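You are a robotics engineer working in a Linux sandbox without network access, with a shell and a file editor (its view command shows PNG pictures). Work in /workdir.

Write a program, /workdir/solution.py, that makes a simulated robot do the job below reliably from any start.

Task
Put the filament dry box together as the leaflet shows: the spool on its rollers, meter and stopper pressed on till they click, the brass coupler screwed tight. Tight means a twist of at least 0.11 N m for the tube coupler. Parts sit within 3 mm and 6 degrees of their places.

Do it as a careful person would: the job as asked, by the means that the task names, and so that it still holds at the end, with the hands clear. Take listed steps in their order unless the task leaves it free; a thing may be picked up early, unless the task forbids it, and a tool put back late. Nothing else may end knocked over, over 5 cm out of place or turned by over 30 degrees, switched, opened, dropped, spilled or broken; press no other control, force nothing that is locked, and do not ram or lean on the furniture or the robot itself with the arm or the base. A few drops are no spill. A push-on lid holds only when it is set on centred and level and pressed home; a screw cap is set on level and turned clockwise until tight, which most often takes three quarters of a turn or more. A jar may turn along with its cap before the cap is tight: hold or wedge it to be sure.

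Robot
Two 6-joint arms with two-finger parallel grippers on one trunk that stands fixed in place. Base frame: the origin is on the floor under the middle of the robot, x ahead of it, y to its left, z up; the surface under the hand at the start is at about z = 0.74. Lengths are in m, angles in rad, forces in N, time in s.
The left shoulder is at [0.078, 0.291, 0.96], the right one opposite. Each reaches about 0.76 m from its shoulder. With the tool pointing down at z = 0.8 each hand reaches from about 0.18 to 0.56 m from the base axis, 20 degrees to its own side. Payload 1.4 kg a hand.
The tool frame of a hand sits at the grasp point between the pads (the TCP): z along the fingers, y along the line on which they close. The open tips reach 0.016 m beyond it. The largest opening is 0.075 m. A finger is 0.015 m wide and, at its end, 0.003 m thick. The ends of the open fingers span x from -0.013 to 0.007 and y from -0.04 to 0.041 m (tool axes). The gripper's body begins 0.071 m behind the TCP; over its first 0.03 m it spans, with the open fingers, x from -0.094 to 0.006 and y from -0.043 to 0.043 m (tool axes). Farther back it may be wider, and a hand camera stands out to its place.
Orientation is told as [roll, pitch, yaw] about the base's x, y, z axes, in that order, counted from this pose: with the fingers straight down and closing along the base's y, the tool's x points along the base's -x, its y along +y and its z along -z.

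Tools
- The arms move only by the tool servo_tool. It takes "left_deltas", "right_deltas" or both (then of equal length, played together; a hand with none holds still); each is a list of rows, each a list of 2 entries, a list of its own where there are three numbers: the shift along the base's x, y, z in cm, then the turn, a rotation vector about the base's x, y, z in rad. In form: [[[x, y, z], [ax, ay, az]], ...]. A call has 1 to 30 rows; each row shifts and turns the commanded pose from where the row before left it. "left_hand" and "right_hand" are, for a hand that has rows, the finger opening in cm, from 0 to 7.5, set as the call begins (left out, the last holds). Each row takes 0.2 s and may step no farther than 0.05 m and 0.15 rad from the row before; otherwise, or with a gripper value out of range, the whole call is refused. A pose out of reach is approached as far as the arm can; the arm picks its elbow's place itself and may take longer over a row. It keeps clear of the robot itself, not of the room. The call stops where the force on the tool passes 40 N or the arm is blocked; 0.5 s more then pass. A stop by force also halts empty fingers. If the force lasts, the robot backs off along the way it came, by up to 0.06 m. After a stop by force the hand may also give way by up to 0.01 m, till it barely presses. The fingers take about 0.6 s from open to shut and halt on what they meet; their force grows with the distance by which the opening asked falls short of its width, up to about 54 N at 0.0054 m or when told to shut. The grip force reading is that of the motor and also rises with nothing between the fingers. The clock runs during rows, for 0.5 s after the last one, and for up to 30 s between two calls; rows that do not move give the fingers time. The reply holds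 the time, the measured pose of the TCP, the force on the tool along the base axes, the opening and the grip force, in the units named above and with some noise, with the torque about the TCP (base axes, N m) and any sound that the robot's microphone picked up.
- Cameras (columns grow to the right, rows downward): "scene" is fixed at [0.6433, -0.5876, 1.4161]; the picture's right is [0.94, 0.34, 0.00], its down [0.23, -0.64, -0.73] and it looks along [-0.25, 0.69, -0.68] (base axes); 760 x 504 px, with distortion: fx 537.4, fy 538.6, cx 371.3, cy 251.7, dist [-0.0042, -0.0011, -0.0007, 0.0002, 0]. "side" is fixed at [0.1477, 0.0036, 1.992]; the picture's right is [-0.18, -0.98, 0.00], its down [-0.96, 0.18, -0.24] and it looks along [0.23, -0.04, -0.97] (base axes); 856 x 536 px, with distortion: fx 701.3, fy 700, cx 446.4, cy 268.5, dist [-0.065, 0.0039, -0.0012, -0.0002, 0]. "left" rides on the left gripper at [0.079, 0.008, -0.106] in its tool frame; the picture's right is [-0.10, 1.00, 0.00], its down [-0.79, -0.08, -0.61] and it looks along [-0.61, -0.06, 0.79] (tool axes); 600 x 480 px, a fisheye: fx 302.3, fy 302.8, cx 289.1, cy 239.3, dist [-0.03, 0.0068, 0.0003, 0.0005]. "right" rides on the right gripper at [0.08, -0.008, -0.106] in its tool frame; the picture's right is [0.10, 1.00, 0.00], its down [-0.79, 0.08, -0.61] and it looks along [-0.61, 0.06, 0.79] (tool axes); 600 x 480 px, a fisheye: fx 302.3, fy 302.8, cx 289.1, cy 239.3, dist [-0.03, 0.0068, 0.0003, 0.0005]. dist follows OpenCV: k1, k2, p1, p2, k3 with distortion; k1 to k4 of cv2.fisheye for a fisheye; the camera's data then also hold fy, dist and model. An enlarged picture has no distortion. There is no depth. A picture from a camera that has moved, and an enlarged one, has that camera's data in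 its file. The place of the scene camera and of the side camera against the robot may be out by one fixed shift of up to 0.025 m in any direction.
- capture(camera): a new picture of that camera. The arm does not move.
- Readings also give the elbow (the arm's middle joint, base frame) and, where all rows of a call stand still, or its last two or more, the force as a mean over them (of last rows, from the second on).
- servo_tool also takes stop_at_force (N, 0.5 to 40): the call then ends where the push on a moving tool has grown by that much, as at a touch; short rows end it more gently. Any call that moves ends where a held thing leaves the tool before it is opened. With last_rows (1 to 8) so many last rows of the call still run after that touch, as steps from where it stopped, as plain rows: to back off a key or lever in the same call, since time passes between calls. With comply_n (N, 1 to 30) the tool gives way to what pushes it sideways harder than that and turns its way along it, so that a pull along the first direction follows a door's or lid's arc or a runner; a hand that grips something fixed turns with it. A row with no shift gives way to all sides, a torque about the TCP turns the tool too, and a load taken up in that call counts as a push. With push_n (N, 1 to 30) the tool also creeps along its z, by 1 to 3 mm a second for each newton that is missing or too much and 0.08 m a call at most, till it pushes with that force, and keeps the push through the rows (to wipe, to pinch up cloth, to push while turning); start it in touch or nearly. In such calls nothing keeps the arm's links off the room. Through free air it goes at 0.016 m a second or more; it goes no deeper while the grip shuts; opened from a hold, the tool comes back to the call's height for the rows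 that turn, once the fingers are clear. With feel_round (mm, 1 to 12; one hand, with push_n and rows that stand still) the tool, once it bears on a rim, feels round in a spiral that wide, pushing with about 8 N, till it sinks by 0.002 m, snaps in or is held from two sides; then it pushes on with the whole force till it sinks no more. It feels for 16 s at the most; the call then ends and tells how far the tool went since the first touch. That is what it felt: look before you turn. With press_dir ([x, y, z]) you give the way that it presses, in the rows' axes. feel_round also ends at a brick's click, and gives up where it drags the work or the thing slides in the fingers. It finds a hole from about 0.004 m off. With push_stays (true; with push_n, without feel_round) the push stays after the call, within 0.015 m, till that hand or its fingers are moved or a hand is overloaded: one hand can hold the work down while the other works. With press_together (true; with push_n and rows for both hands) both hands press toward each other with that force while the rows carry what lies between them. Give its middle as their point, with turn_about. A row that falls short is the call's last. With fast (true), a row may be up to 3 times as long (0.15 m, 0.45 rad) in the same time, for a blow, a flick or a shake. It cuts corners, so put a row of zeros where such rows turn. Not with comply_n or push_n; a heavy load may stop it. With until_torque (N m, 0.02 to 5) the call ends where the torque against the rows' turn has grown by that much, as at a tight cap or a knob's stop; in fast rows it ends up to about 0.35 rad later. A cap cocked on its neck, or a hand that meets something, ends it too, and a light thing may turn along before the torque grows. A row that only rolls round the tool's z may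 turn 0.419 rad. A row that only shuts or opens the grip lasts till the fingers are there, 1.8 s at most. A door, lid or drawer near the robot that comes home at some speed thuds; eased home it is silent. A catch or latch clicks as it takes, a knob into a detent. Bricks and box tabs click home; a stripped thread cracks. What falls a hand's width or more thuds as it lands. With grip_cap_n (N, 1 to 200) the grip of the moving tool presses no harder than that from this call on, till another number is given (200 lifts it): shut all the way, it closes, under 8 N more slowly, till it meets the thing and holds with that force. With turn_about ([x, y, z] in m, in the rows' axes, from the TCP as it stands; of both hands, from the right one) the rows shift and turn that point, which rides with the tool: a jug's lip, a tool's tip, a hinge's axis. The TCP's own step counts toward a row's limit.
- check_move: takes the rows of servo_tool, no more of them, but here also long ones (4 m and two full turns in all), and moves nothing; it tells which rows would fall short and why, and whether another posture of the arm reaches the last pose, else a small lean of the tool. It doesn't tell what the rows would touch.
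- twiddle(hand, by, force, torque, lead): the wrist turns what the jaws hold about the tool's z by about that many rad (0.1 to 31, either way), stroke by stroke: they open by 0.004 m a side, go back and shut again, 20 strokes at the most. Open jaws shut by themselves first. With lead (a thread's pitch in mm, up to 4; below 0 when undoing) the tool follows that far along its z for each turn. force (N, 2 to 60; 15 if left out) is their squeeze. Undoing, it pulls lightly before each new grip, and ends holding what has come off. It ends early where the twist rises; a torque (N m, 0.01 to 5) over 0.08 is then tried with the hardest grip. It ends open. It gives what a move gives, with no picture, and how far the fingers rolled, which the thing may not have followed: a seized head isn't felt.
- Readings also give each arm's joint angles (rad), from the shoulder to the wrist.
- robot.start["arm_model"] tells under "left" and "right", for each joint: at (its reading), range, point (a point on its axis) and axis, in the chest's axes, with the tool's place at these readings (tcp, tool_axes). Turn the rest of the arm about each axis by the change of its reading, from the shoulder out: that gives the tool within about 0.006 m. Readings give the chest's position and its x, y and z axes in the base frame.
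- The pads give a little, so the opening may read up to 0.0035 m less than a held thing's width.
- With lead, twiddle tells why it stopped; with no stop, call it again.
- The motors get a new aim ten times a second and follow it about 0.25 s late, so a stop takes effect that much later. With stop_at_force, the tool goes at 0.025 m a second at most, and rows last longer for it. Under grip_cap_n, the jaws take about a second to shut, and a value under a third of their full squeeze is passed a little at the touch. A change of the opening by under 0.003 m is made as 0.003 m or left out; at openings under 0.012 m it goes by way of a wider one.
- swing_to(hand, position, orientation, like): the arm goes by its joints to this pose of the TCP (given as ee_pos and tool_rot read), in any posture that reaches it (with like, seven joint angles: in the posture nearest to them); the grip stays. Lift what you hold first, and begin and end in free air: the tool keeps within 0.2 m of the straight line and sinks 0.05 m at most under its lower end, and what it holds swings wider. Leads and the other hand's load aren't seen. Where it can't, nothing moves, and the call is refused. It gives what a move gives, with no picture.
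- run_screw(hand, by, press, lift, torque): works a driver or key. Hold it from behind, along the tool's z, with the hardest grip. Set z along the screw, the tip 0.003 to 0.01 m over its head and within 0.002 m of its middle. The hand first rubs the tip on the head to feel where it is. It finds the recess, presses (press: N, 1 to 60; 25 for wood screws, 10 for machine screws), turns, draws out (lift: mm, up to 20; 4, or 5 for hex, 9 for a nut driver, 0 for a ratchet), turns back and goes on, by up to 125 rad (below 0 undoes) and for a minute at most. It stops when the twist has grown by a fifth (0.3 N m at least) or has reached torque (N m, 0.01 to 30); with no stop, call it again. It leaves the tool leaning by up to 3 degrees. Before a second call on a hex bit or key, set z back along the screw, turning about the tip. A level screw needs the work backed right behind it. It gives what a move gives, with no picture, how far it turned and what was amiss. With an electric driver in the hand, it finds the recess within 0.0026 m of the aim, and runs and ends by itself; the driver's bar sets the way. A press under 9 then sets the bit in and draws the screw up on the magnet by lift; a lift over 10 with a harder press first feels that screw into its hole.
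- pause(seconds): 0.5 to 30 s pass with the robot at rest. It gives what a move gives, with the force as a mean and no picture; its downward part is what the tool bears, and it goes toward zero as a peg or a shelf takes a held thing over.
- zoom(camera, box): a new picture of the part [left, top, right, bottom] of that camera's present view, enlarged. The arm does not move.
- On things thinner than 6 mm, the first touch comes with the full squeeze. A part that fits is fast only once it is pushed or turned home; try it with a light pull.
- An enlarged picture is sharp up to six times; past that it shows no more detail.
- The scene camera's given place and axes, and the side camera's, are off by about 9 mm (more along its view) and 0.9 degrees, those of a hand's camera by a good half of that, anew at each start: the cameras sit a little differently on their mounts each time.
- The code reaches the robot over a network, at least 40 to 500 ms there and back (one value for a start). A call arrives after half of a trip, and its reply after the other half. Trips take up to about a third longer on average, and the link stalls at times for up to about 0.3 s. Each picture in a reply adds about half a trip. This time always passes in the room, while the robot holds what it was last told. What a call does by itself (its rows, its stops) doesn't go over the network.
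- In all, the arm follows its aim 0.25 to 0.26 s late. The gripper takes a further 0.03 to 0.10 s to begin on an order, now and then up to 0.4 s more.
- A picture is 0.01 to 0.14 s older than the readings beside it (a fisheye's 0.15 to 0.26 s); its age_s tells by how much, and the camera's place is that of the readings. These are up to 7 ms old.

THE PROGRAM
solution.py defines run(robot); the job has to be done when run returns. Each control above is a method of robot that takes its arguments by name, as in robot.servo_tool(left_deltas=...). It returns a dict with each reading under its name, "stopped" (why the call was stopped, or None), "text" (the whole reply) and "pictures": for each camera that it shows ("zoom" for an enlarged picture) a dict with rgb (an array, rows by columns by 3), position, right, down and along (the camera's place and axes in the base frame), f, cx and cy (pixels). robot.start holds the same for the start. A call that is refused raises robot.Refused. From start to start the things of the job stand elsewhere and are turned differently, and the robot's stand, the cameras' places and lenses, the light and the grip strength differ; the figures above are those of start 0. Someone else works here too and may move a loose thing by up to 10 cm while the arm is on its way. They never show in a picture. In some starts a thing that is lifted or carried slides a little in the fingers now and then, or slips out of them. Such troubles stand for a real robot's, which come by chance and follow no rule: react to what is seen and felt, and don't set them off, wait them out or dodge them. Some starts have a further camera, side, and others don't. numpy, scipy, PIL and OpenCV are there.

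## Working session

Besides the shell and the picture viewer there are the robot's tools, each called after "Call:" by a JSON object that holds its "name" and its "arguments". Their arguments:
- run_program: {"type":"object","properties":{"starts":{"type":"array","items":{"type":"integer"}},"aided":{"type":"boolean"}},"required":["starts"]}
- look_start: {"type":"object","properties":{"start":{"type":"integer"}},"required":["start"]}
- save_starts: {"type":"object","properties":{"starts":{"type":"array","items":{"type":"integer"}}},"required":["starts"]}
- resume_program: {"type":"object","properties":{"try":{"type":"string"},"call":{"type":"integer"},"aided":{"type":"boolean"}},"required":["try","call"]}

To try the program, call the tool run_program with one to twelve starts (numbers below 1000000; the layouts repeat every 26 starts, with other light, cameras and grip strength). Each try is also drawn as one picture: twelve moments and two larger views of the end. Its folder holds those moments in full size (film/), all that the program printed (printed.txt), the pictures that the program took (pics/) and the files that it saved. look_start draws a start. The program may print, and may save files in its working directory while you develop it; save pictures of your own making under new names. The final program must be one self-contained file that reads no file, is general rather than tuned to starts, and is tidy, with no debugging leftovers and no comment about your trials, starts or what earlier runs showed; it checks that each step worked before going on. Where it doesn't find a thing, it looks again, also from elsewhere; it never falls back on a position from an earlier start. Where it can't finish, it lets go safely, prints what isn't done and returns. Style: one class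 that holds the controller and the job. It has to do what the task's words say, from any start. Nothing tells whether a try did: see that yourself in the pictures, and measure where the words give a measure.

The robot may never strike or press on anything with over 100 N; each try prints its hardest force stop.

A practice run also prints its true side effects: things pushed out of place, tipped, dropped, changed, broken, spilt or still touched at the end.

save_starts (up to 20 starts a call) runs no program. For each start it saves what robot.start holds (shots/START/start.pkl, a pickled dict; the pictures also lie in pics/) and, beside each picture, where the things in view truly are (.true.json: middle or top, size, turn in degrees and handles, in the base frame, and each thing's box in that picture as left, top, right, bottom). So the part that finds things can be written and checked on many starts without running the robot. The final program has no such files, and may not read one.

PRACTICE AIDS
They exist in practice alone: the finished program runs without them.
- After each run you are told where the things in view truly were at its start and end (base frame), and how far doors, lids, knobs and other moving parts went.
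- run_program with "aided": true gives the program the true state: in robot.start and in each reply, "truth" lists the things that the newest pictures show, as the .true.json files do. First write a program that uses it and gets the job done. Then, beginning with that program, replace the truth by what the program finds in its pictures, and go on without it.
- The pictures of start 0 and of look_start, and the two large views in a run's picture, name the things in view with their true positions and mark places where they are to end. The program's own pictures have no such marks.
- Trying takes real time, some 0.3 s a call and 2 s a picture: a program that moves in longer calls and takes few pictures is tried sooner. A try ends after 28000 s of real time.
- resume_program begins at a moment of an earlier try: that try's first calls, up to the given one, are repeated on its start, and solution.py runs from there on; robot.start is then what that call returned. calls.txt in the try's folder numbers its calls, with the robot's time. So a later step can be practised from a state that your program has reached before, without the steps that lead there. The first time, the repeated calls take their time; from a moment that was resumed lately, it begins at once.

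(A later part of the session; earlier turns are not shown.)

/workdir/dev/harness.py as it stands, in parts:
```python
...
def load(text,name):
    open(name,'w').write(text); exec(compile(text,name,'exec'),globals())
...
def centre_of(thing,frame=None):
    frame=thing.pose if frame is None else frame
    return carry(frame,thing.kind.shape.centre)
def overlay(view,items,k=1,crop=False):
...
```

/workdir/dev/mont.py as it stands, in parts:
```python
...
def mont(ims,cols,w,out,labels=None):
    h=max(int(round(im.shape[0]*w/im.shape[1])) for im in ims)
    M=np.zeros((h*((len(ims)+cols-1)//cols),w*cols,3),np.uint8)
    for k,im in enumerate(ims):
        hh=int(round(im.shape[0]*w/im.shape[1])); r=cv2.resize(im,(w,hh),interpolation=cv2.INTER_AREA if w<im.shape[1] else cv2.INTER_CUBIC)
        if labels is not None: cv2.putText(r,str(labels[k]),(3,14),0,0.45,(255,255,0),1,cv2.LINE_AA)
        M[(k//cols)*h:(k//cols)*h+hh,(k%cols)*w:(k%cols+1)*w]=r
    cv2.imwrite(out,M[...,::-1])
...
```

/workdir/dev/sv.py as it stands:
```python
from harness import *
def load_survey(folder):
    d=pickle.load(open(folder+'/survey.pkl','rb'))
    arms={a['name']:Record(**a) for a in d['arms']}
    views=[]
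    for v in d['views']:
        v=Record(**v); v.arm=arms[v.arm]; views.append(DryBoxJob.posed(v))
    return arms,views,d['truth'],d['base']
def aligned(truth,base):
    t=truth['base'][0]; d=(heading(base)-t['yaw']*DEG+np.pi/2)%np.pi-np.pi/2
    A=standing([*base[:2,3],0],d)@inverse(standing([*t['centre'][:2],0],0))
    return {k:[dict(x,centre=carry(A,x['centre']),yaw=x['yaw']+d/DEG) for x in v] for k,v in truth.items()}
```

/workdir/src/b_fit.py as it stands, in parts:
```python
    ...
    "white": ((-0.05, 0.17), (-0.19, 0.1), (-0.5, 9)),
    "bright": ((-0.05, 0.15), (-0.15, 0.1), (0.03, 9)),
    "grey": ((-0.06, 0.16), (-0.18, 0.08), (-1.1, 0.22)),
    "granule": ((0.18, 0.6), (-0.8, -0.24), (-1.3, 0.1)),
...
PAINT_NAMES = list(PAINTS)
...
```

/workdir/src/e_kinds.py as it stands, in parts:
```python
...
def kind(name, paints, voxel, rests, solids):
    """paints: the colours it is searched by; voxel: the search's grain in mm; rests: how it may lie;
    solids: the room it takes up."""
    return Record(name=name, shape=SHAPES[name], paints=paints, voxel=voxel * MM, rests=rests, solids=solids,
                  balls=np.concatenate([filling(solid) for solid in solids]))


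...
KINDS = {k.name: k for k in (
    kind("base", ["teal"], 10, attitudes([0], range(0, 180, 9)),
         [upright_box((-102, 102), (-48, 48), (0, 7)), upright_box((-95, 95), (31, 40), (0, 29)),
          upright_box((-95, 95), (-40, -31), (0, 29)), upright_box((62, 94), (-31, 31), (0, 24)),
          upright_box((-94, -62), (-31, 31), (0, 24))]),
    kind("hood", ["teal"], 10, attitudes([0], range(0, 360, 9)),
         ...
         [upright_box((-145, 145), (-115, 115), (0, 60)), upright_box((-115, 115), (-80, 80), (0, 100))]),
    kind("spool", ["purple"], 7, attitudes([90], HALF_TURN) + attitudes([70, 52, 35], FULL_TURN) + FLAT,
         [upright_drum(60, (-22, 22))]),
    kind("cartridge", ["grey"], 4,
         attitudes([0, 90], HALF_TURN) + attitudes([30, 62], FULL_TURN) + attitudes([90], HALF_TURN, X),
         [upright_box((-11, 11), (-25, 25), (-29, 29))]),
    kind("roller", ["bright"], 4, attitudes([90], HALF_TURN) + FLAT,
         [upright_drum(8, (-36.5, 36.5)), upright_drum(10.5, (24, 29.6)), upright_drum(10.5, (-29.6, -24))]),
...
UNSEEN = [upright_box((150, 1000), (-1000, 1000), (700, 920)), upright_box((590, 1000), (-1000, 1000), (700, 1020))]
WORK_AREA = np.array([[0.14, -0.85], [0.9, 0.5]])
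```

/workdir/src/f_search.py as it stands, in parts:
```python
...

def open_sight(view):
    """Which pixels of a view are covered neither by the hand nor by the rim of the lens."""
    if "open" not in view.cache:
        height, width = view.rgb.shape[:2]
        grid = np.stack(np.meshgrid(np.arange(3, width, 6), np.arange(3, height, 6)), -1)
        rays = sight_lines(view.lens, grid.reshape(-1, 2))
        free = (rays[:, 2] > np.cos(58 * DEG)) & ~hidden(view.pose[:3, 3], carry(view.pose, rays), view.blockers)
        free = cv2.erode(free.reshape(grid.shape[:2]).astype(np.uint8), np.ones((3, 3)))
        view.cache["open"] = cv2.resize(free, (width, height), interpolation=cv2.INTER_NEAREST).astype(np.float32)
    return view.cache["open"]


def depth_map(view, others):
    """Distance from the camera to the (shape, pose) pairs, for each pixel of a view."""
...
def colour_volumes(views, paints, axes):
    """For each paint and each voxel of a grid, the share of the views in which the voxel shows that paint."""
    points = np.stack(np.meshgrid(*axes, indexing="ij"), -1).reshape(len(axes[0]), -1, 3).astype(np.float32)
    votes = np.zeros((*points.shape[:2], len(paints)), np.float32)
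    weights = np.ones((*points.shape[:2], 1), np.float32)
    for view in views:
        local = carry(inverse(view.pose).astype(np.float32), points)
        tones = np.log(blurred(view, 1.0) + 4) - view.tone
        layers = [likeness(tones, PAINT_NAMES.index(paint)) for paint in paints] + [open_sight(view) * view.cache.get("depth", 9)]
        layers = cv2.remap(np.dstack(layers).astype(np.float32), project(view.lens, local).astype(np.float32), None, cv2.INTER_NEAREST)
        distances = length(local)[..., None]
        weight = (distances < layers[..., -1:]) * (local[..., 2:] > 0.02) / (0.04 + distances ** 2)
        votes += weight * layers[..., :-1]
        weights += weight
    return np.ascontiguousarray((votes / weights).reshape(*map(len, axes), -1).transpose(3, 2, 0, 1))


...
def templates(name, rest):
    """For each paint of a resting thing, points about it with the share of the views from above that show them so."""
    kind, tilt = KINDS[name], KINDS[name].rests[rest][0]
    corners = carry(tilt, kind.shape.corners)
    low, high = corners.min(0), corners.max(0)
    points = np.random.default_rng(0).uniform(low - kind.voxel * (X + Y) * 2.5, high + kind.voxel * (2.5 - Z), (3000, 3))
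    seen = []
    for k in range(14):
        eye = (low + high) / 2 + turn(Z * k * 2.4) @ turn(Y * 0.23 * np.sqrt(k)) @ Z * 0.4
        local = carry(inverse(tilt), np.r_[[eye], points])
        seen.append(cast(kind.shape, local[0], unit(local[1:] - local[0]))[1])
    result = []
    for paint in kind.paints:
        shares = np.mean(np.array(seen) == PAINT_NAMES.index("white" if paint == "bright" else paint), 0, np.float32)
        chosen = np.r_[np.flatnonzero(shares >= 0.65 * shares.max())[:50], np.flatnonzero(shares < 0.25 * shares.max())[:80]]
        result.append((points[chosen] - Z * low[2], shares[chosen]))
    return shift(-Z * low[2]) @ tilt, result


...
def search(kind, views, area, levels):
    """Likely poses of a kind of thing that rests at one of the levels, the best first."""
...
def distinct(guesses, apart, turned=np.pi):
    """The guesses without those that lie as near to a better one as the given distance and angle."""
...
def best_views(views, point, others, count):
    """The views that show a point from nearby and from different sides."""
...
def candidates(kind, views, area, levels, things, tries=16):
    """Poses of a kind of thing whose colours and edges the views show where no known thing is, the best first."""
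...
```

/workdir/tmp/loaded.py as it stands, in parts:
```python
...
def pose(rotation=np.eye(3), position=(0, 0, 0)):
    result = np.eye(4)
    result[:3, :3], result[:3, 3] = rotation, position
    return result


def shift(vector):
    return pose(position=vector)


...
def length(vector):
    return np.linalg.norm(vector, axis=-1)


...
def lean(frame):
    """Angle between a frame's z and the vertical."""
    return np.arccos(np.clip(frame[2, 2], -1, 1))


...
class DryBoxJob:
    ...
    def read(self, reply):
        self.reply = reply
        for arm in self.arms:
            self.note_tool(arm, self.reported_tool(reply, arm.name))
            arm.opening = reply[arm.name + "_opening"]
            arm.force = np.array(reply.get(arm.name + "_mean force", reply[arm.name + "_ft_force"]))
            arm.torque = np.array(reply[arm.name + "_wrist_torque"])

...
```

View /workdir/tmp/m.png

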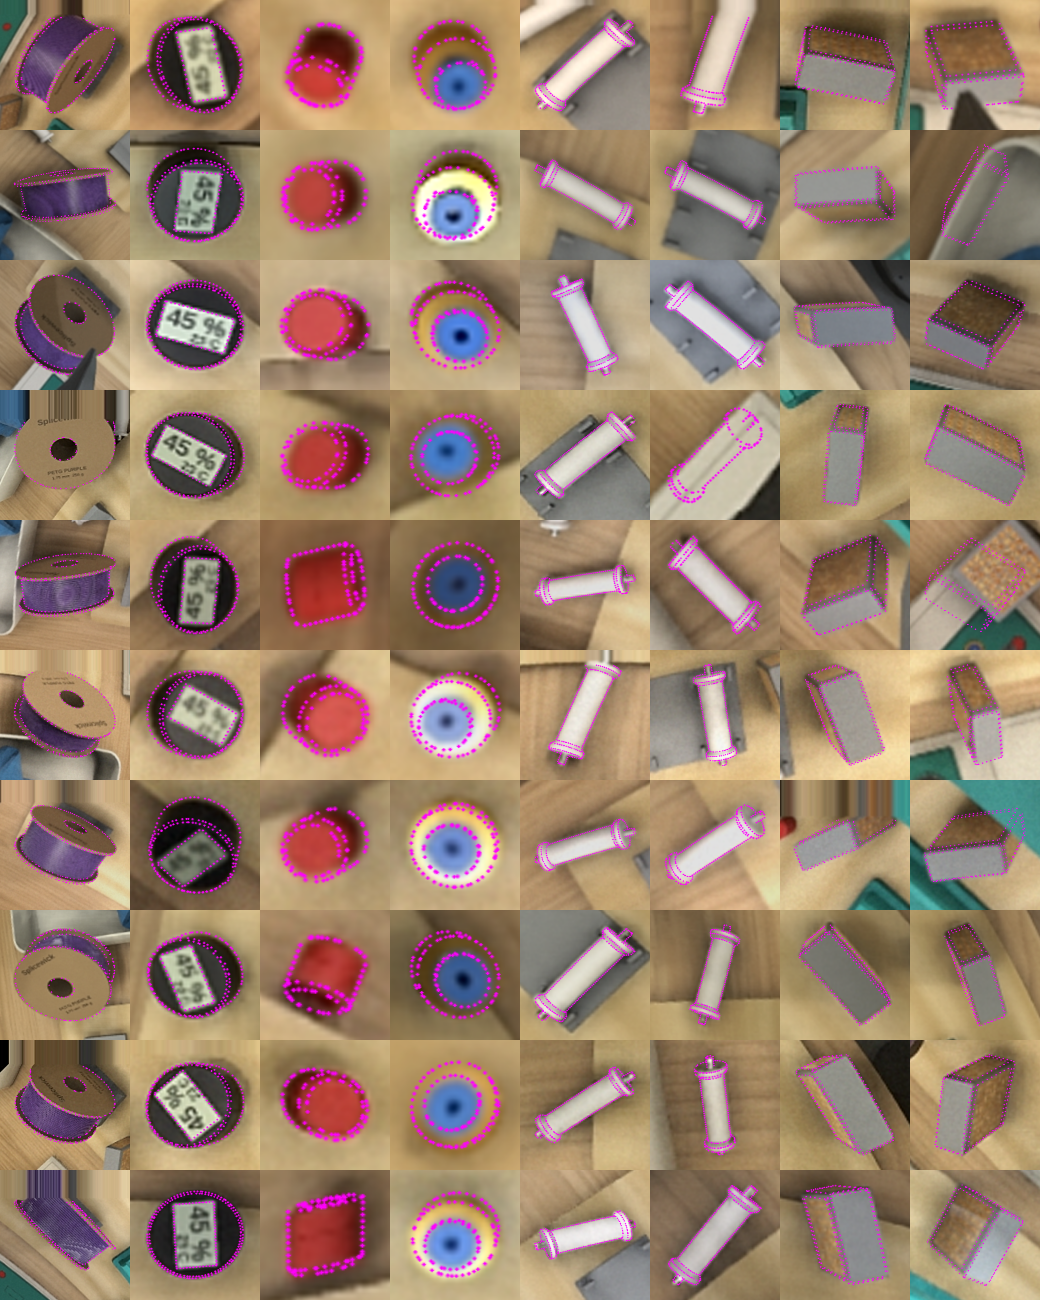

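```bash
cd /workdir; cat > tmp/t7.py <<'EOF'
import sys; sys.path.insert(0,'/workdir/dev')
from sv import *
ims=[]
for s in (1,8):
    f=f'runs/011_start{s}'
    arms,views,truth,base=load_survey(f); T=aligned(truth,base); K=KINDS['cartridge']
    things=[Record(kind=KINDS[n],pose=p) for n,p in pickle.load(open(f+'/things.pkl','rb'))]
    t=[t for t in T['cartridge'] if t['tilt']>20][0]; print(t)
    things=[x for x in things if length(centre_of(x)-t['centre'])>0.02]
    others=[(x.kind.shape,x.pose) for x in things]
    for v in views: v.cache['depth']=depth_map(v,others)
    g=distinct(search(K,views,WORK_AREA,[.743]),.016,.5)
    print([(i,round(float(x.score),2),round(length(x.pose[:3,3]-t['centre'])*1000),round(lean(x.pose)/DEG)) for i,x in enumerate(g)])
    c=candidates(K,views,t['centre'][:2]+np.array([[-.03],[.03]]),[0.743],things,30)
    print([(round(float(x.support),2),round(float(x.score),2),round(length(x.pose[:3,3]-t['centre'])*1000),round(lean(x.pose)/DEG)) for x in c])
    for v in best_views(views,t['centre'],others,5): ims.append(overlay(v,[(K.shape,c[0].pose)],4,True))
mont(ims,5,260,'tmp/m.png')
EOF
python3 tmp/t7.py
```

```text
{'name': 'desiccant cartridge', 'centre': array([ 0.2, -0.1,  0.8]), 'size': [0.022, 0.05, 0.058], 'yaw': np.float64(45.413811010388144), 'tilt': 90, 'foot_top_z': [0.74, 0.762]}
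[(0, 0.73, 608, 0), (1, 0.71, 607, 0), (2, 0.68, 598, 30), (3, 0.66, 548, 62), (4, 0.66, 555, 30), (5, 0.66, 622, 30), (6, 0.66, 595, 30), (7, 0.66, 570, 30), (8, 0.65, 579, 30), (9, 0.64, 550, 30), (10, 0.64, 554, 0), (11, 0.64, 411, 0), (12, 0.64, 568, 62), (13, 0.64, 610, 0), (14, 0.64, 584, 62), (15, 0.64, 611, 30), (16, 0.63, 592, 30), (17, 0.63, 584, 0), (18, 0.63, 563, 0), (19, 0.63, 465, 30), (20, 0.63, 571, 30), (21, 0.63, 426, 0), (22, 0.62, 437, 30), (23, 0.62, 484, 62), (24, 0.62, 547, 62), (25, 0.62, 549, 30), (26, 0.61, 4, 90), (27, 0.61, 449, 62), (28, 0.61, 432, 62), (29, 0.61, 157, 62)]
[(0.33, 0.63, 4, 92), (0.22, 0.42, 5, 84), (0.13, 0.34, 22, 87)]
{'name': 'desiccant cartridge', 'centre': array([ 0.5, -0.2,  0.8]), 'size': [0.022, 0.05, 0.058], 'yaw': np.float64(172.2353180000044), 'tilt': 64, 'foot_top_z': [0.739, 0.784]}
[(0, 0.7, 274, 62), (1, 0.7, 395, 62), (2, 0.69, 433, 0), (3, 0.68, 414, 0), (4, 0.67, 431, 30), (5, 0.66, 269, 30), (6, 0.66, 427, 62), (7, 0.66, 425, 0), (8, 0.66, 404, 62), (9, 0.66, 437, 30), (10, 0.65, 439, 62), (11, 0.65, 289, 0), (12, 0.65, 31, 0), (13, 0.65, 27, 0), (14, 0.65, 426, 30), (15, 0.65, 380, 62), (16, 0.65, 377, 30), (17, 0.64, 393, 30), (18, 0.64, 412, 30), (19, 0.64, 29, 0), (20, 0.64, 405, 0), (21, 0.63, 421, 62), (22, 0.63, 309, 30), (23, 0.63, 26, 30), (24, 0.63, 357, 62), (25, 0.63, 429, 30), (26, 0.63, 414, 0), (27, 0.63, 372, 62), (28, 0.63, 302, 62), (29, 0.63, 422, 30)]
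[(0.29, 0.57, 3, 59), (0.27, 0.51, 2, 60), (0.2, 0.45, 40, 36), (0.21, 0.42, 39, 33), (0.09, 0.4, 22, 37), (0.11, 0.4, 11, 38), (0.06, 0.38, 31, 1), (0.06, 0.38, 26, 3), (0.1, 0.38, 38, 36), (0.05, 0.37, 32, 5), (0.06, 0.37, 34, 4), (0.08, 0.37, 28, 5), (0.08, 0.35, 19, 32), (0.05, 0.34, 19, 32), (0.07, 0.34, 32, 7), (0.05, 0.33, 36, 29), (0.05, 0.31, 38, 28), (0.02, 0.31, 40, 30), (0.02, 0.3, 37, 30), (0.05, 0.3, 31, 35), (0.08, 0.3, 8, 61)]
```

View /workdir/tmp/m.png

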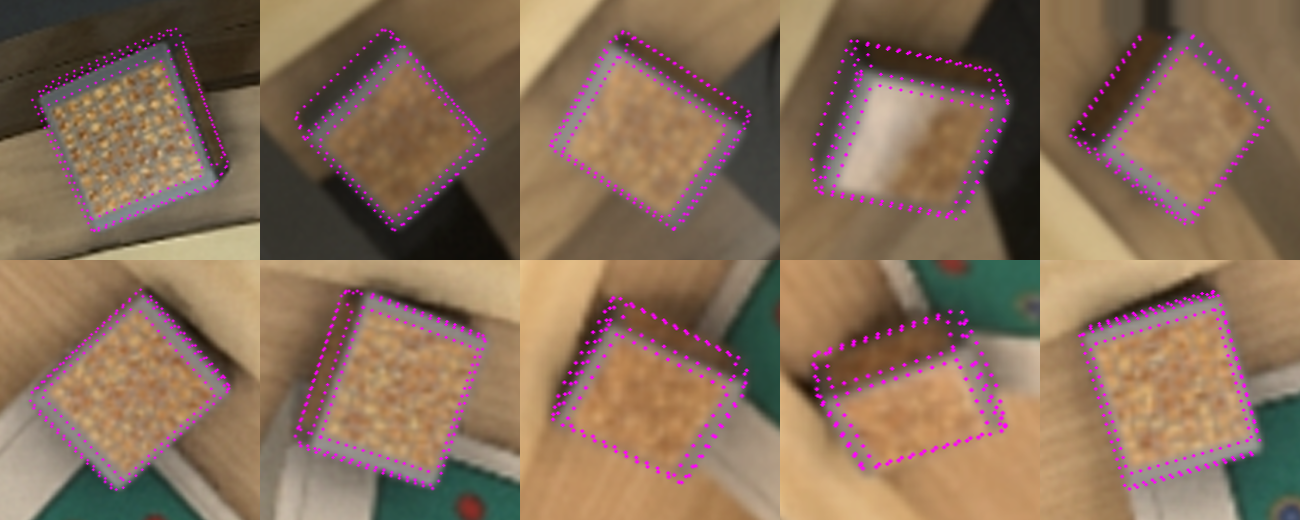

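```bash
cd /workdir; python3 - <<'EOF'
s=open('/workdir/src/b_fit.py').read()
s=s.replace('''    "bright": ((-0.05, 0.15), (-0.15, 0.1), (0.03, 9)),
''','''    "lit white": ((-0.05, 0.15), (-0.13, 0.1), (0.03, 9)),
    "lit grey": ((-0.06, 0.15), (-0.125, 0.08), (-0.7, 0.2)),
''')
open('/workdir/src/b_fit.py','w').write(s)
s=open('/workdir/src/e_kinds.py').read()
s=s.replace('["bright"]','["lit white"]').replace('kind("cartridge", ["grey"]','kind("cartridge", ["lit grey", "granule"]').replace('kind("spool", ["purple"]','kind("spool", ["purple", "card"]')
s=s.replace('WORK_AREA = np.array([[0.14, -0.85], [0.9, 0.5]])','WORK_AREA = np.array([[0.16, -0.75], [0.8, 0.48]])')
open('/workdir/src/e_kinds.py','w').write(s)
s=open('/workdir/src/f_search.py').read()
a=s.index('    result = []\n    for paint in kind.paints'); b=s.index('    return shift(-Z * low[2])')
s=s[:a]+'''    seen, result = np.array(seen), []
    for paint in kind.paints:
        shares = np.mean(seen == PAINT_NAMES.index(paint.split()[-1]), 0, np.float32)
        unlike = (shares < 0.3 * shares.max()) & (np.mean(seen < 0, 0) < (0.35 if paint in WOOD_COLOURED else 2))
        chosen = np.r_[np.flatnonzero(shares >= 0.65 * shares.max())[:50], np.flatnonzero(unlike)[:80]]
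        result.append((points[chosen] - Z * low[2], shares[chosen]))
'''+s[b:]
s=s.replace('''def open_sight''','''WOOD_COLOURED = ("granule", "card")


def open_sight''',1).replace('(3000, 3)','(6000, 3)')
open('/workdir/src/f_search.py','w').write(s)
EOF
python3 tmp/t7.py | cut -c1-420;  R=runs/011_start; (python3 tmp/t5.py ${R}0 ${R}1 ${R}2 ${R}3 ${R}8 > tmp/o1.txt &  python3 tmp/t5.py ${R}9 ${R}14 ${R}16 ${R}22 ${R}23 > tmp/o2.txt; wait); cat tmp/o1.txt tmp/o2.txt | awk -F'|' '{print $1,$4,$9,$10,$11,$12}'
```

```text
{'name': 'desiccant cartridge', 'centre': array([ 0.2, -0.1,  0.8]), 'size': [0.022, 0.05, 0.058], 'yaw': np.float64(45.413811010388144), 'tilt': 90, 'foot_top_z': [0.74, 0.762]}
[(0, 0.59, 688, 0), (1, 0.59, 688, 0), (2, 0.58, 682, 0), (3, 0.58, 686, 0), (4, 0.57, 689, 0), (5, 0.57, 675, 0), (6, 0.57, 774, 0), (7, 0.57, 682, 0), (8, 0.56, 782, 0), (9, 0.56, 683, 0), (10, 0.55, 683, 0), (11, 0.55, 694, 0), (12, 0.55, 677, 0), (13, 0.55, 784, 0), (14, 0.55, 786, 0), (15, 0.55, 700, 0), (16, 0.54, 688, 0), (17, 0.54, 770, 0), (18, 0.54, 685, 0), (19, 0.54, 686, 0), (20, 0.53, 557, 0), (21, 0.53
[(0.33, 0.59, 4, 92), (0.24, 0.42, 5, 84), (0.24, 0.39, 6, 85), (0.14, 0.32, 15, 87), (0.09, 0.25, 23, 69), (0.04, 0.19, 23, 88)]
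{'name': 'desiccant cartridge', 'centre': array([ 0.5, -0.2,  0.8]), 'size': [0.022, 0.05, 0.058], 'yaw': np.float64(172.2353180000044), 'tilt': 64, 'foot_top_z': [0.739, 0.784]}
[(0, 0.6, 625, 62), (1, 0.57, 685, 62), (2, 0.55, 658, 62), (3, 0.54, 677, 30), (4, 0.54, 609, 30), (5, 0.53, 600, 0), (6, 0.51, 297, 62), (7, 0.51, 639, 30), (8, 0.5, 609, 62), (9, 0.5, 591, 0), (10, 0.5, 132, 0), (11, 0.49, 573, 0), (12, 0.49, 583, 0), (13, 0.49, 599, 0), (14, 0.49, 605, 30), (15, 0.48, 605, 0), (16, 0.48, 289, 30), (17, 0.48, 568, 0), (18, 0.48, 302, 62), (19, 0.47, 280, 62), (20, 0.47, 581, 0), (
[(0.28, 0.53, 3, 59), (0.28, 0.48, 4, 52), (0.27, 0.46, 2, 60), (0.22, 0.37, 4, 50), (0.08, 0.31, 19, 6), (0.08, 0.29, 17, 10), (0.06, 0.27, 22, 7), (0.09, 0.27, 12, 38), (0.08, 0.25, 8, 61), (0.09, 0.25, 12, 29), (0.06, 0.24, 23, 1), (0.07, 0.23, 36, 32), (0.06, 0.23, 13, 8), (0.05, 0.22, 32, 5), (0.07, 0.22, 15, 10), (0.07, 0.22, 27, 4), (0.05, 0.22, 18, 62), (0.07, 0.21, 30, 5), (0.04, 0.2, 35, 1)]
 0   spoo d2 38/71 (31)   roll d2 57/100 (66)   roll d2 54/98 (66)   cart d2 32/72 (31)   cart d1 32/69 (40)  41
 1   spoo d1 30/64 (33)   roll d2 60/97 (35)   roll d1 47/87 (35)   cart d1 30/71 (39)   cart d683 7/39 (39)  33
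 2   spoo d0 37/71 (35)   roll d4 62/105 (38)   roll d2 45/88 (38)   cart d3 41/77 (33)   cart d1 38/73 (36)  38
 3   spoo d4 34/57 (18)   roll d3 46/86 (42)   roll d360 42/63 (63)   cart d1 45/89 (42)   cart d2 45/88 (42)  49
 8   spoo d4 41/73 (37)   roll d3 56/96 (46)   roll d7 54/90 (46)   cart d1 29/68 (37)   cart d439 10/37 (37)  42
 9   spoo d3 43/75 (28)   roll d3 60/104 (41)   roll d2 37/82 (41)   cart d1 39/79 (36)   cart d2 27/64 (39)  38
14   spoo d1 38/72 (36)   roll d6 60/102 (40)   roll d5 48/90 (40)   cart d1 32/76   cart d2 33/74 (34)  37
16   spoo d2 42/70   roll d1 56/99   roll d5 58/96 (28)   cart d2 36/79   cart d2 32/74 (33)  35
22   spoo d4 40/74 (40)   roll d4 56/97 (50)   roll d4 45/74 (50)   cart d4 44/84 (36)   cart d2 33/65 (36)  50
23   spoo d1 40/76 (42)   roll d2 65/107 (43)   roll d2 64/102 (43)   cart d2 42/84 (35)   cart d1 32/74 (38)  40
```

```bash
cd /workdir; sed -i 's/weights = np.ones((\*points.shape\[:2\], 1), np.float32)/weights = np.full((*points.shape[:2], 1), 5, np.float32)/' src/f_search.py; sed -i 's/WORK_AREA = .*/WORK_AREA = np.array([[0.16, -0.72], [0.76, 0.46]])/' src/e_kinds.py
cat > tmp/t8.py <<'EOF'
import sys; sys.path.insert(0,'/workdir/dev')
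from sv import *
for s,name in ((1,'cartridge'),(8,'cartridge'),(3,'roller')):
    f=f'runs/011_start{s}'
    arms,views,truth,base=load_survey(f); T=aligned(truth,base); K=KINDS[name]
    things=[Record(kind=KINDS[n],pose=p) for n,p in pickle.load(open(f+'/things.pkl','rb'))]
    t=([t for t in T[name] if t['tilt']>20] or T[name])[0]; print(t['centre']*1000)
    things=[x for x in things if length(centre_of(x)-t['centre'])>0.02]
    c=candidates(K,views,WORK_AREA,[0.743],things,30)
    for x in c[:6]: print('  ',round(float(x.support),2),round(float(x.score),2),x.pose[:3,3]*1000,round(lean(x.pose)/DEG),round(x.seen,2))
EOF
python3 tmp/t8.py
```

```text
[218.  -51.6 751. ]
   0.33 0.57 [217.4 -50.7 754.4] 92 2.71
   0.11 0.35 [722.4 194.5 771.3] 7 1.45
   0.06 0.31 [ 375.5 -705.3  774.9] 8 1.23
   0.07 0.3 [ 420.5 -701.   775.7] 8 0.97
   0.05 0.29 [ 318.5 -713.9  774.3] 7 1.95
   0.05 0.29 [ 344.5 -707.4  775.5] 7 1.86
[ 539.3 -181.6  762. ]
   0.28 0.51 [ 542.  -181.7  761.9] 59 2.65
   0.11 0.38 [234.3 350.6 760.1] 26 2.21
   0.05 0.34 [224.  361.2 763.6] 66 2.31
   0.08 0.33 [ 417.1 -218.2  774.6] 4 2.46
   0.09 0.31 [ 554.3 -181.7  768. ] 11 2.58
   0.07 0.31 [229.7 428.7 765.8] 30 1.65
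[ 377.7 -298.8  753. ]
   0.28 0.45 [ 370.2 -299.9  755.6] 79 2.69
   0.17 0.43 [400.  420.7 766. ] 91 2.69
   0.13 0.36 [397.6 424.5 760.1] 93 2.56
   0.09 0.35 [371.2 423.3 745.6] 93 2.16
   0.17 0.35 [ 354.1 -313.8  755.3] 97 2.59
   0.09 0.34 [385.9 408.4 753.8] 86 2.36
```

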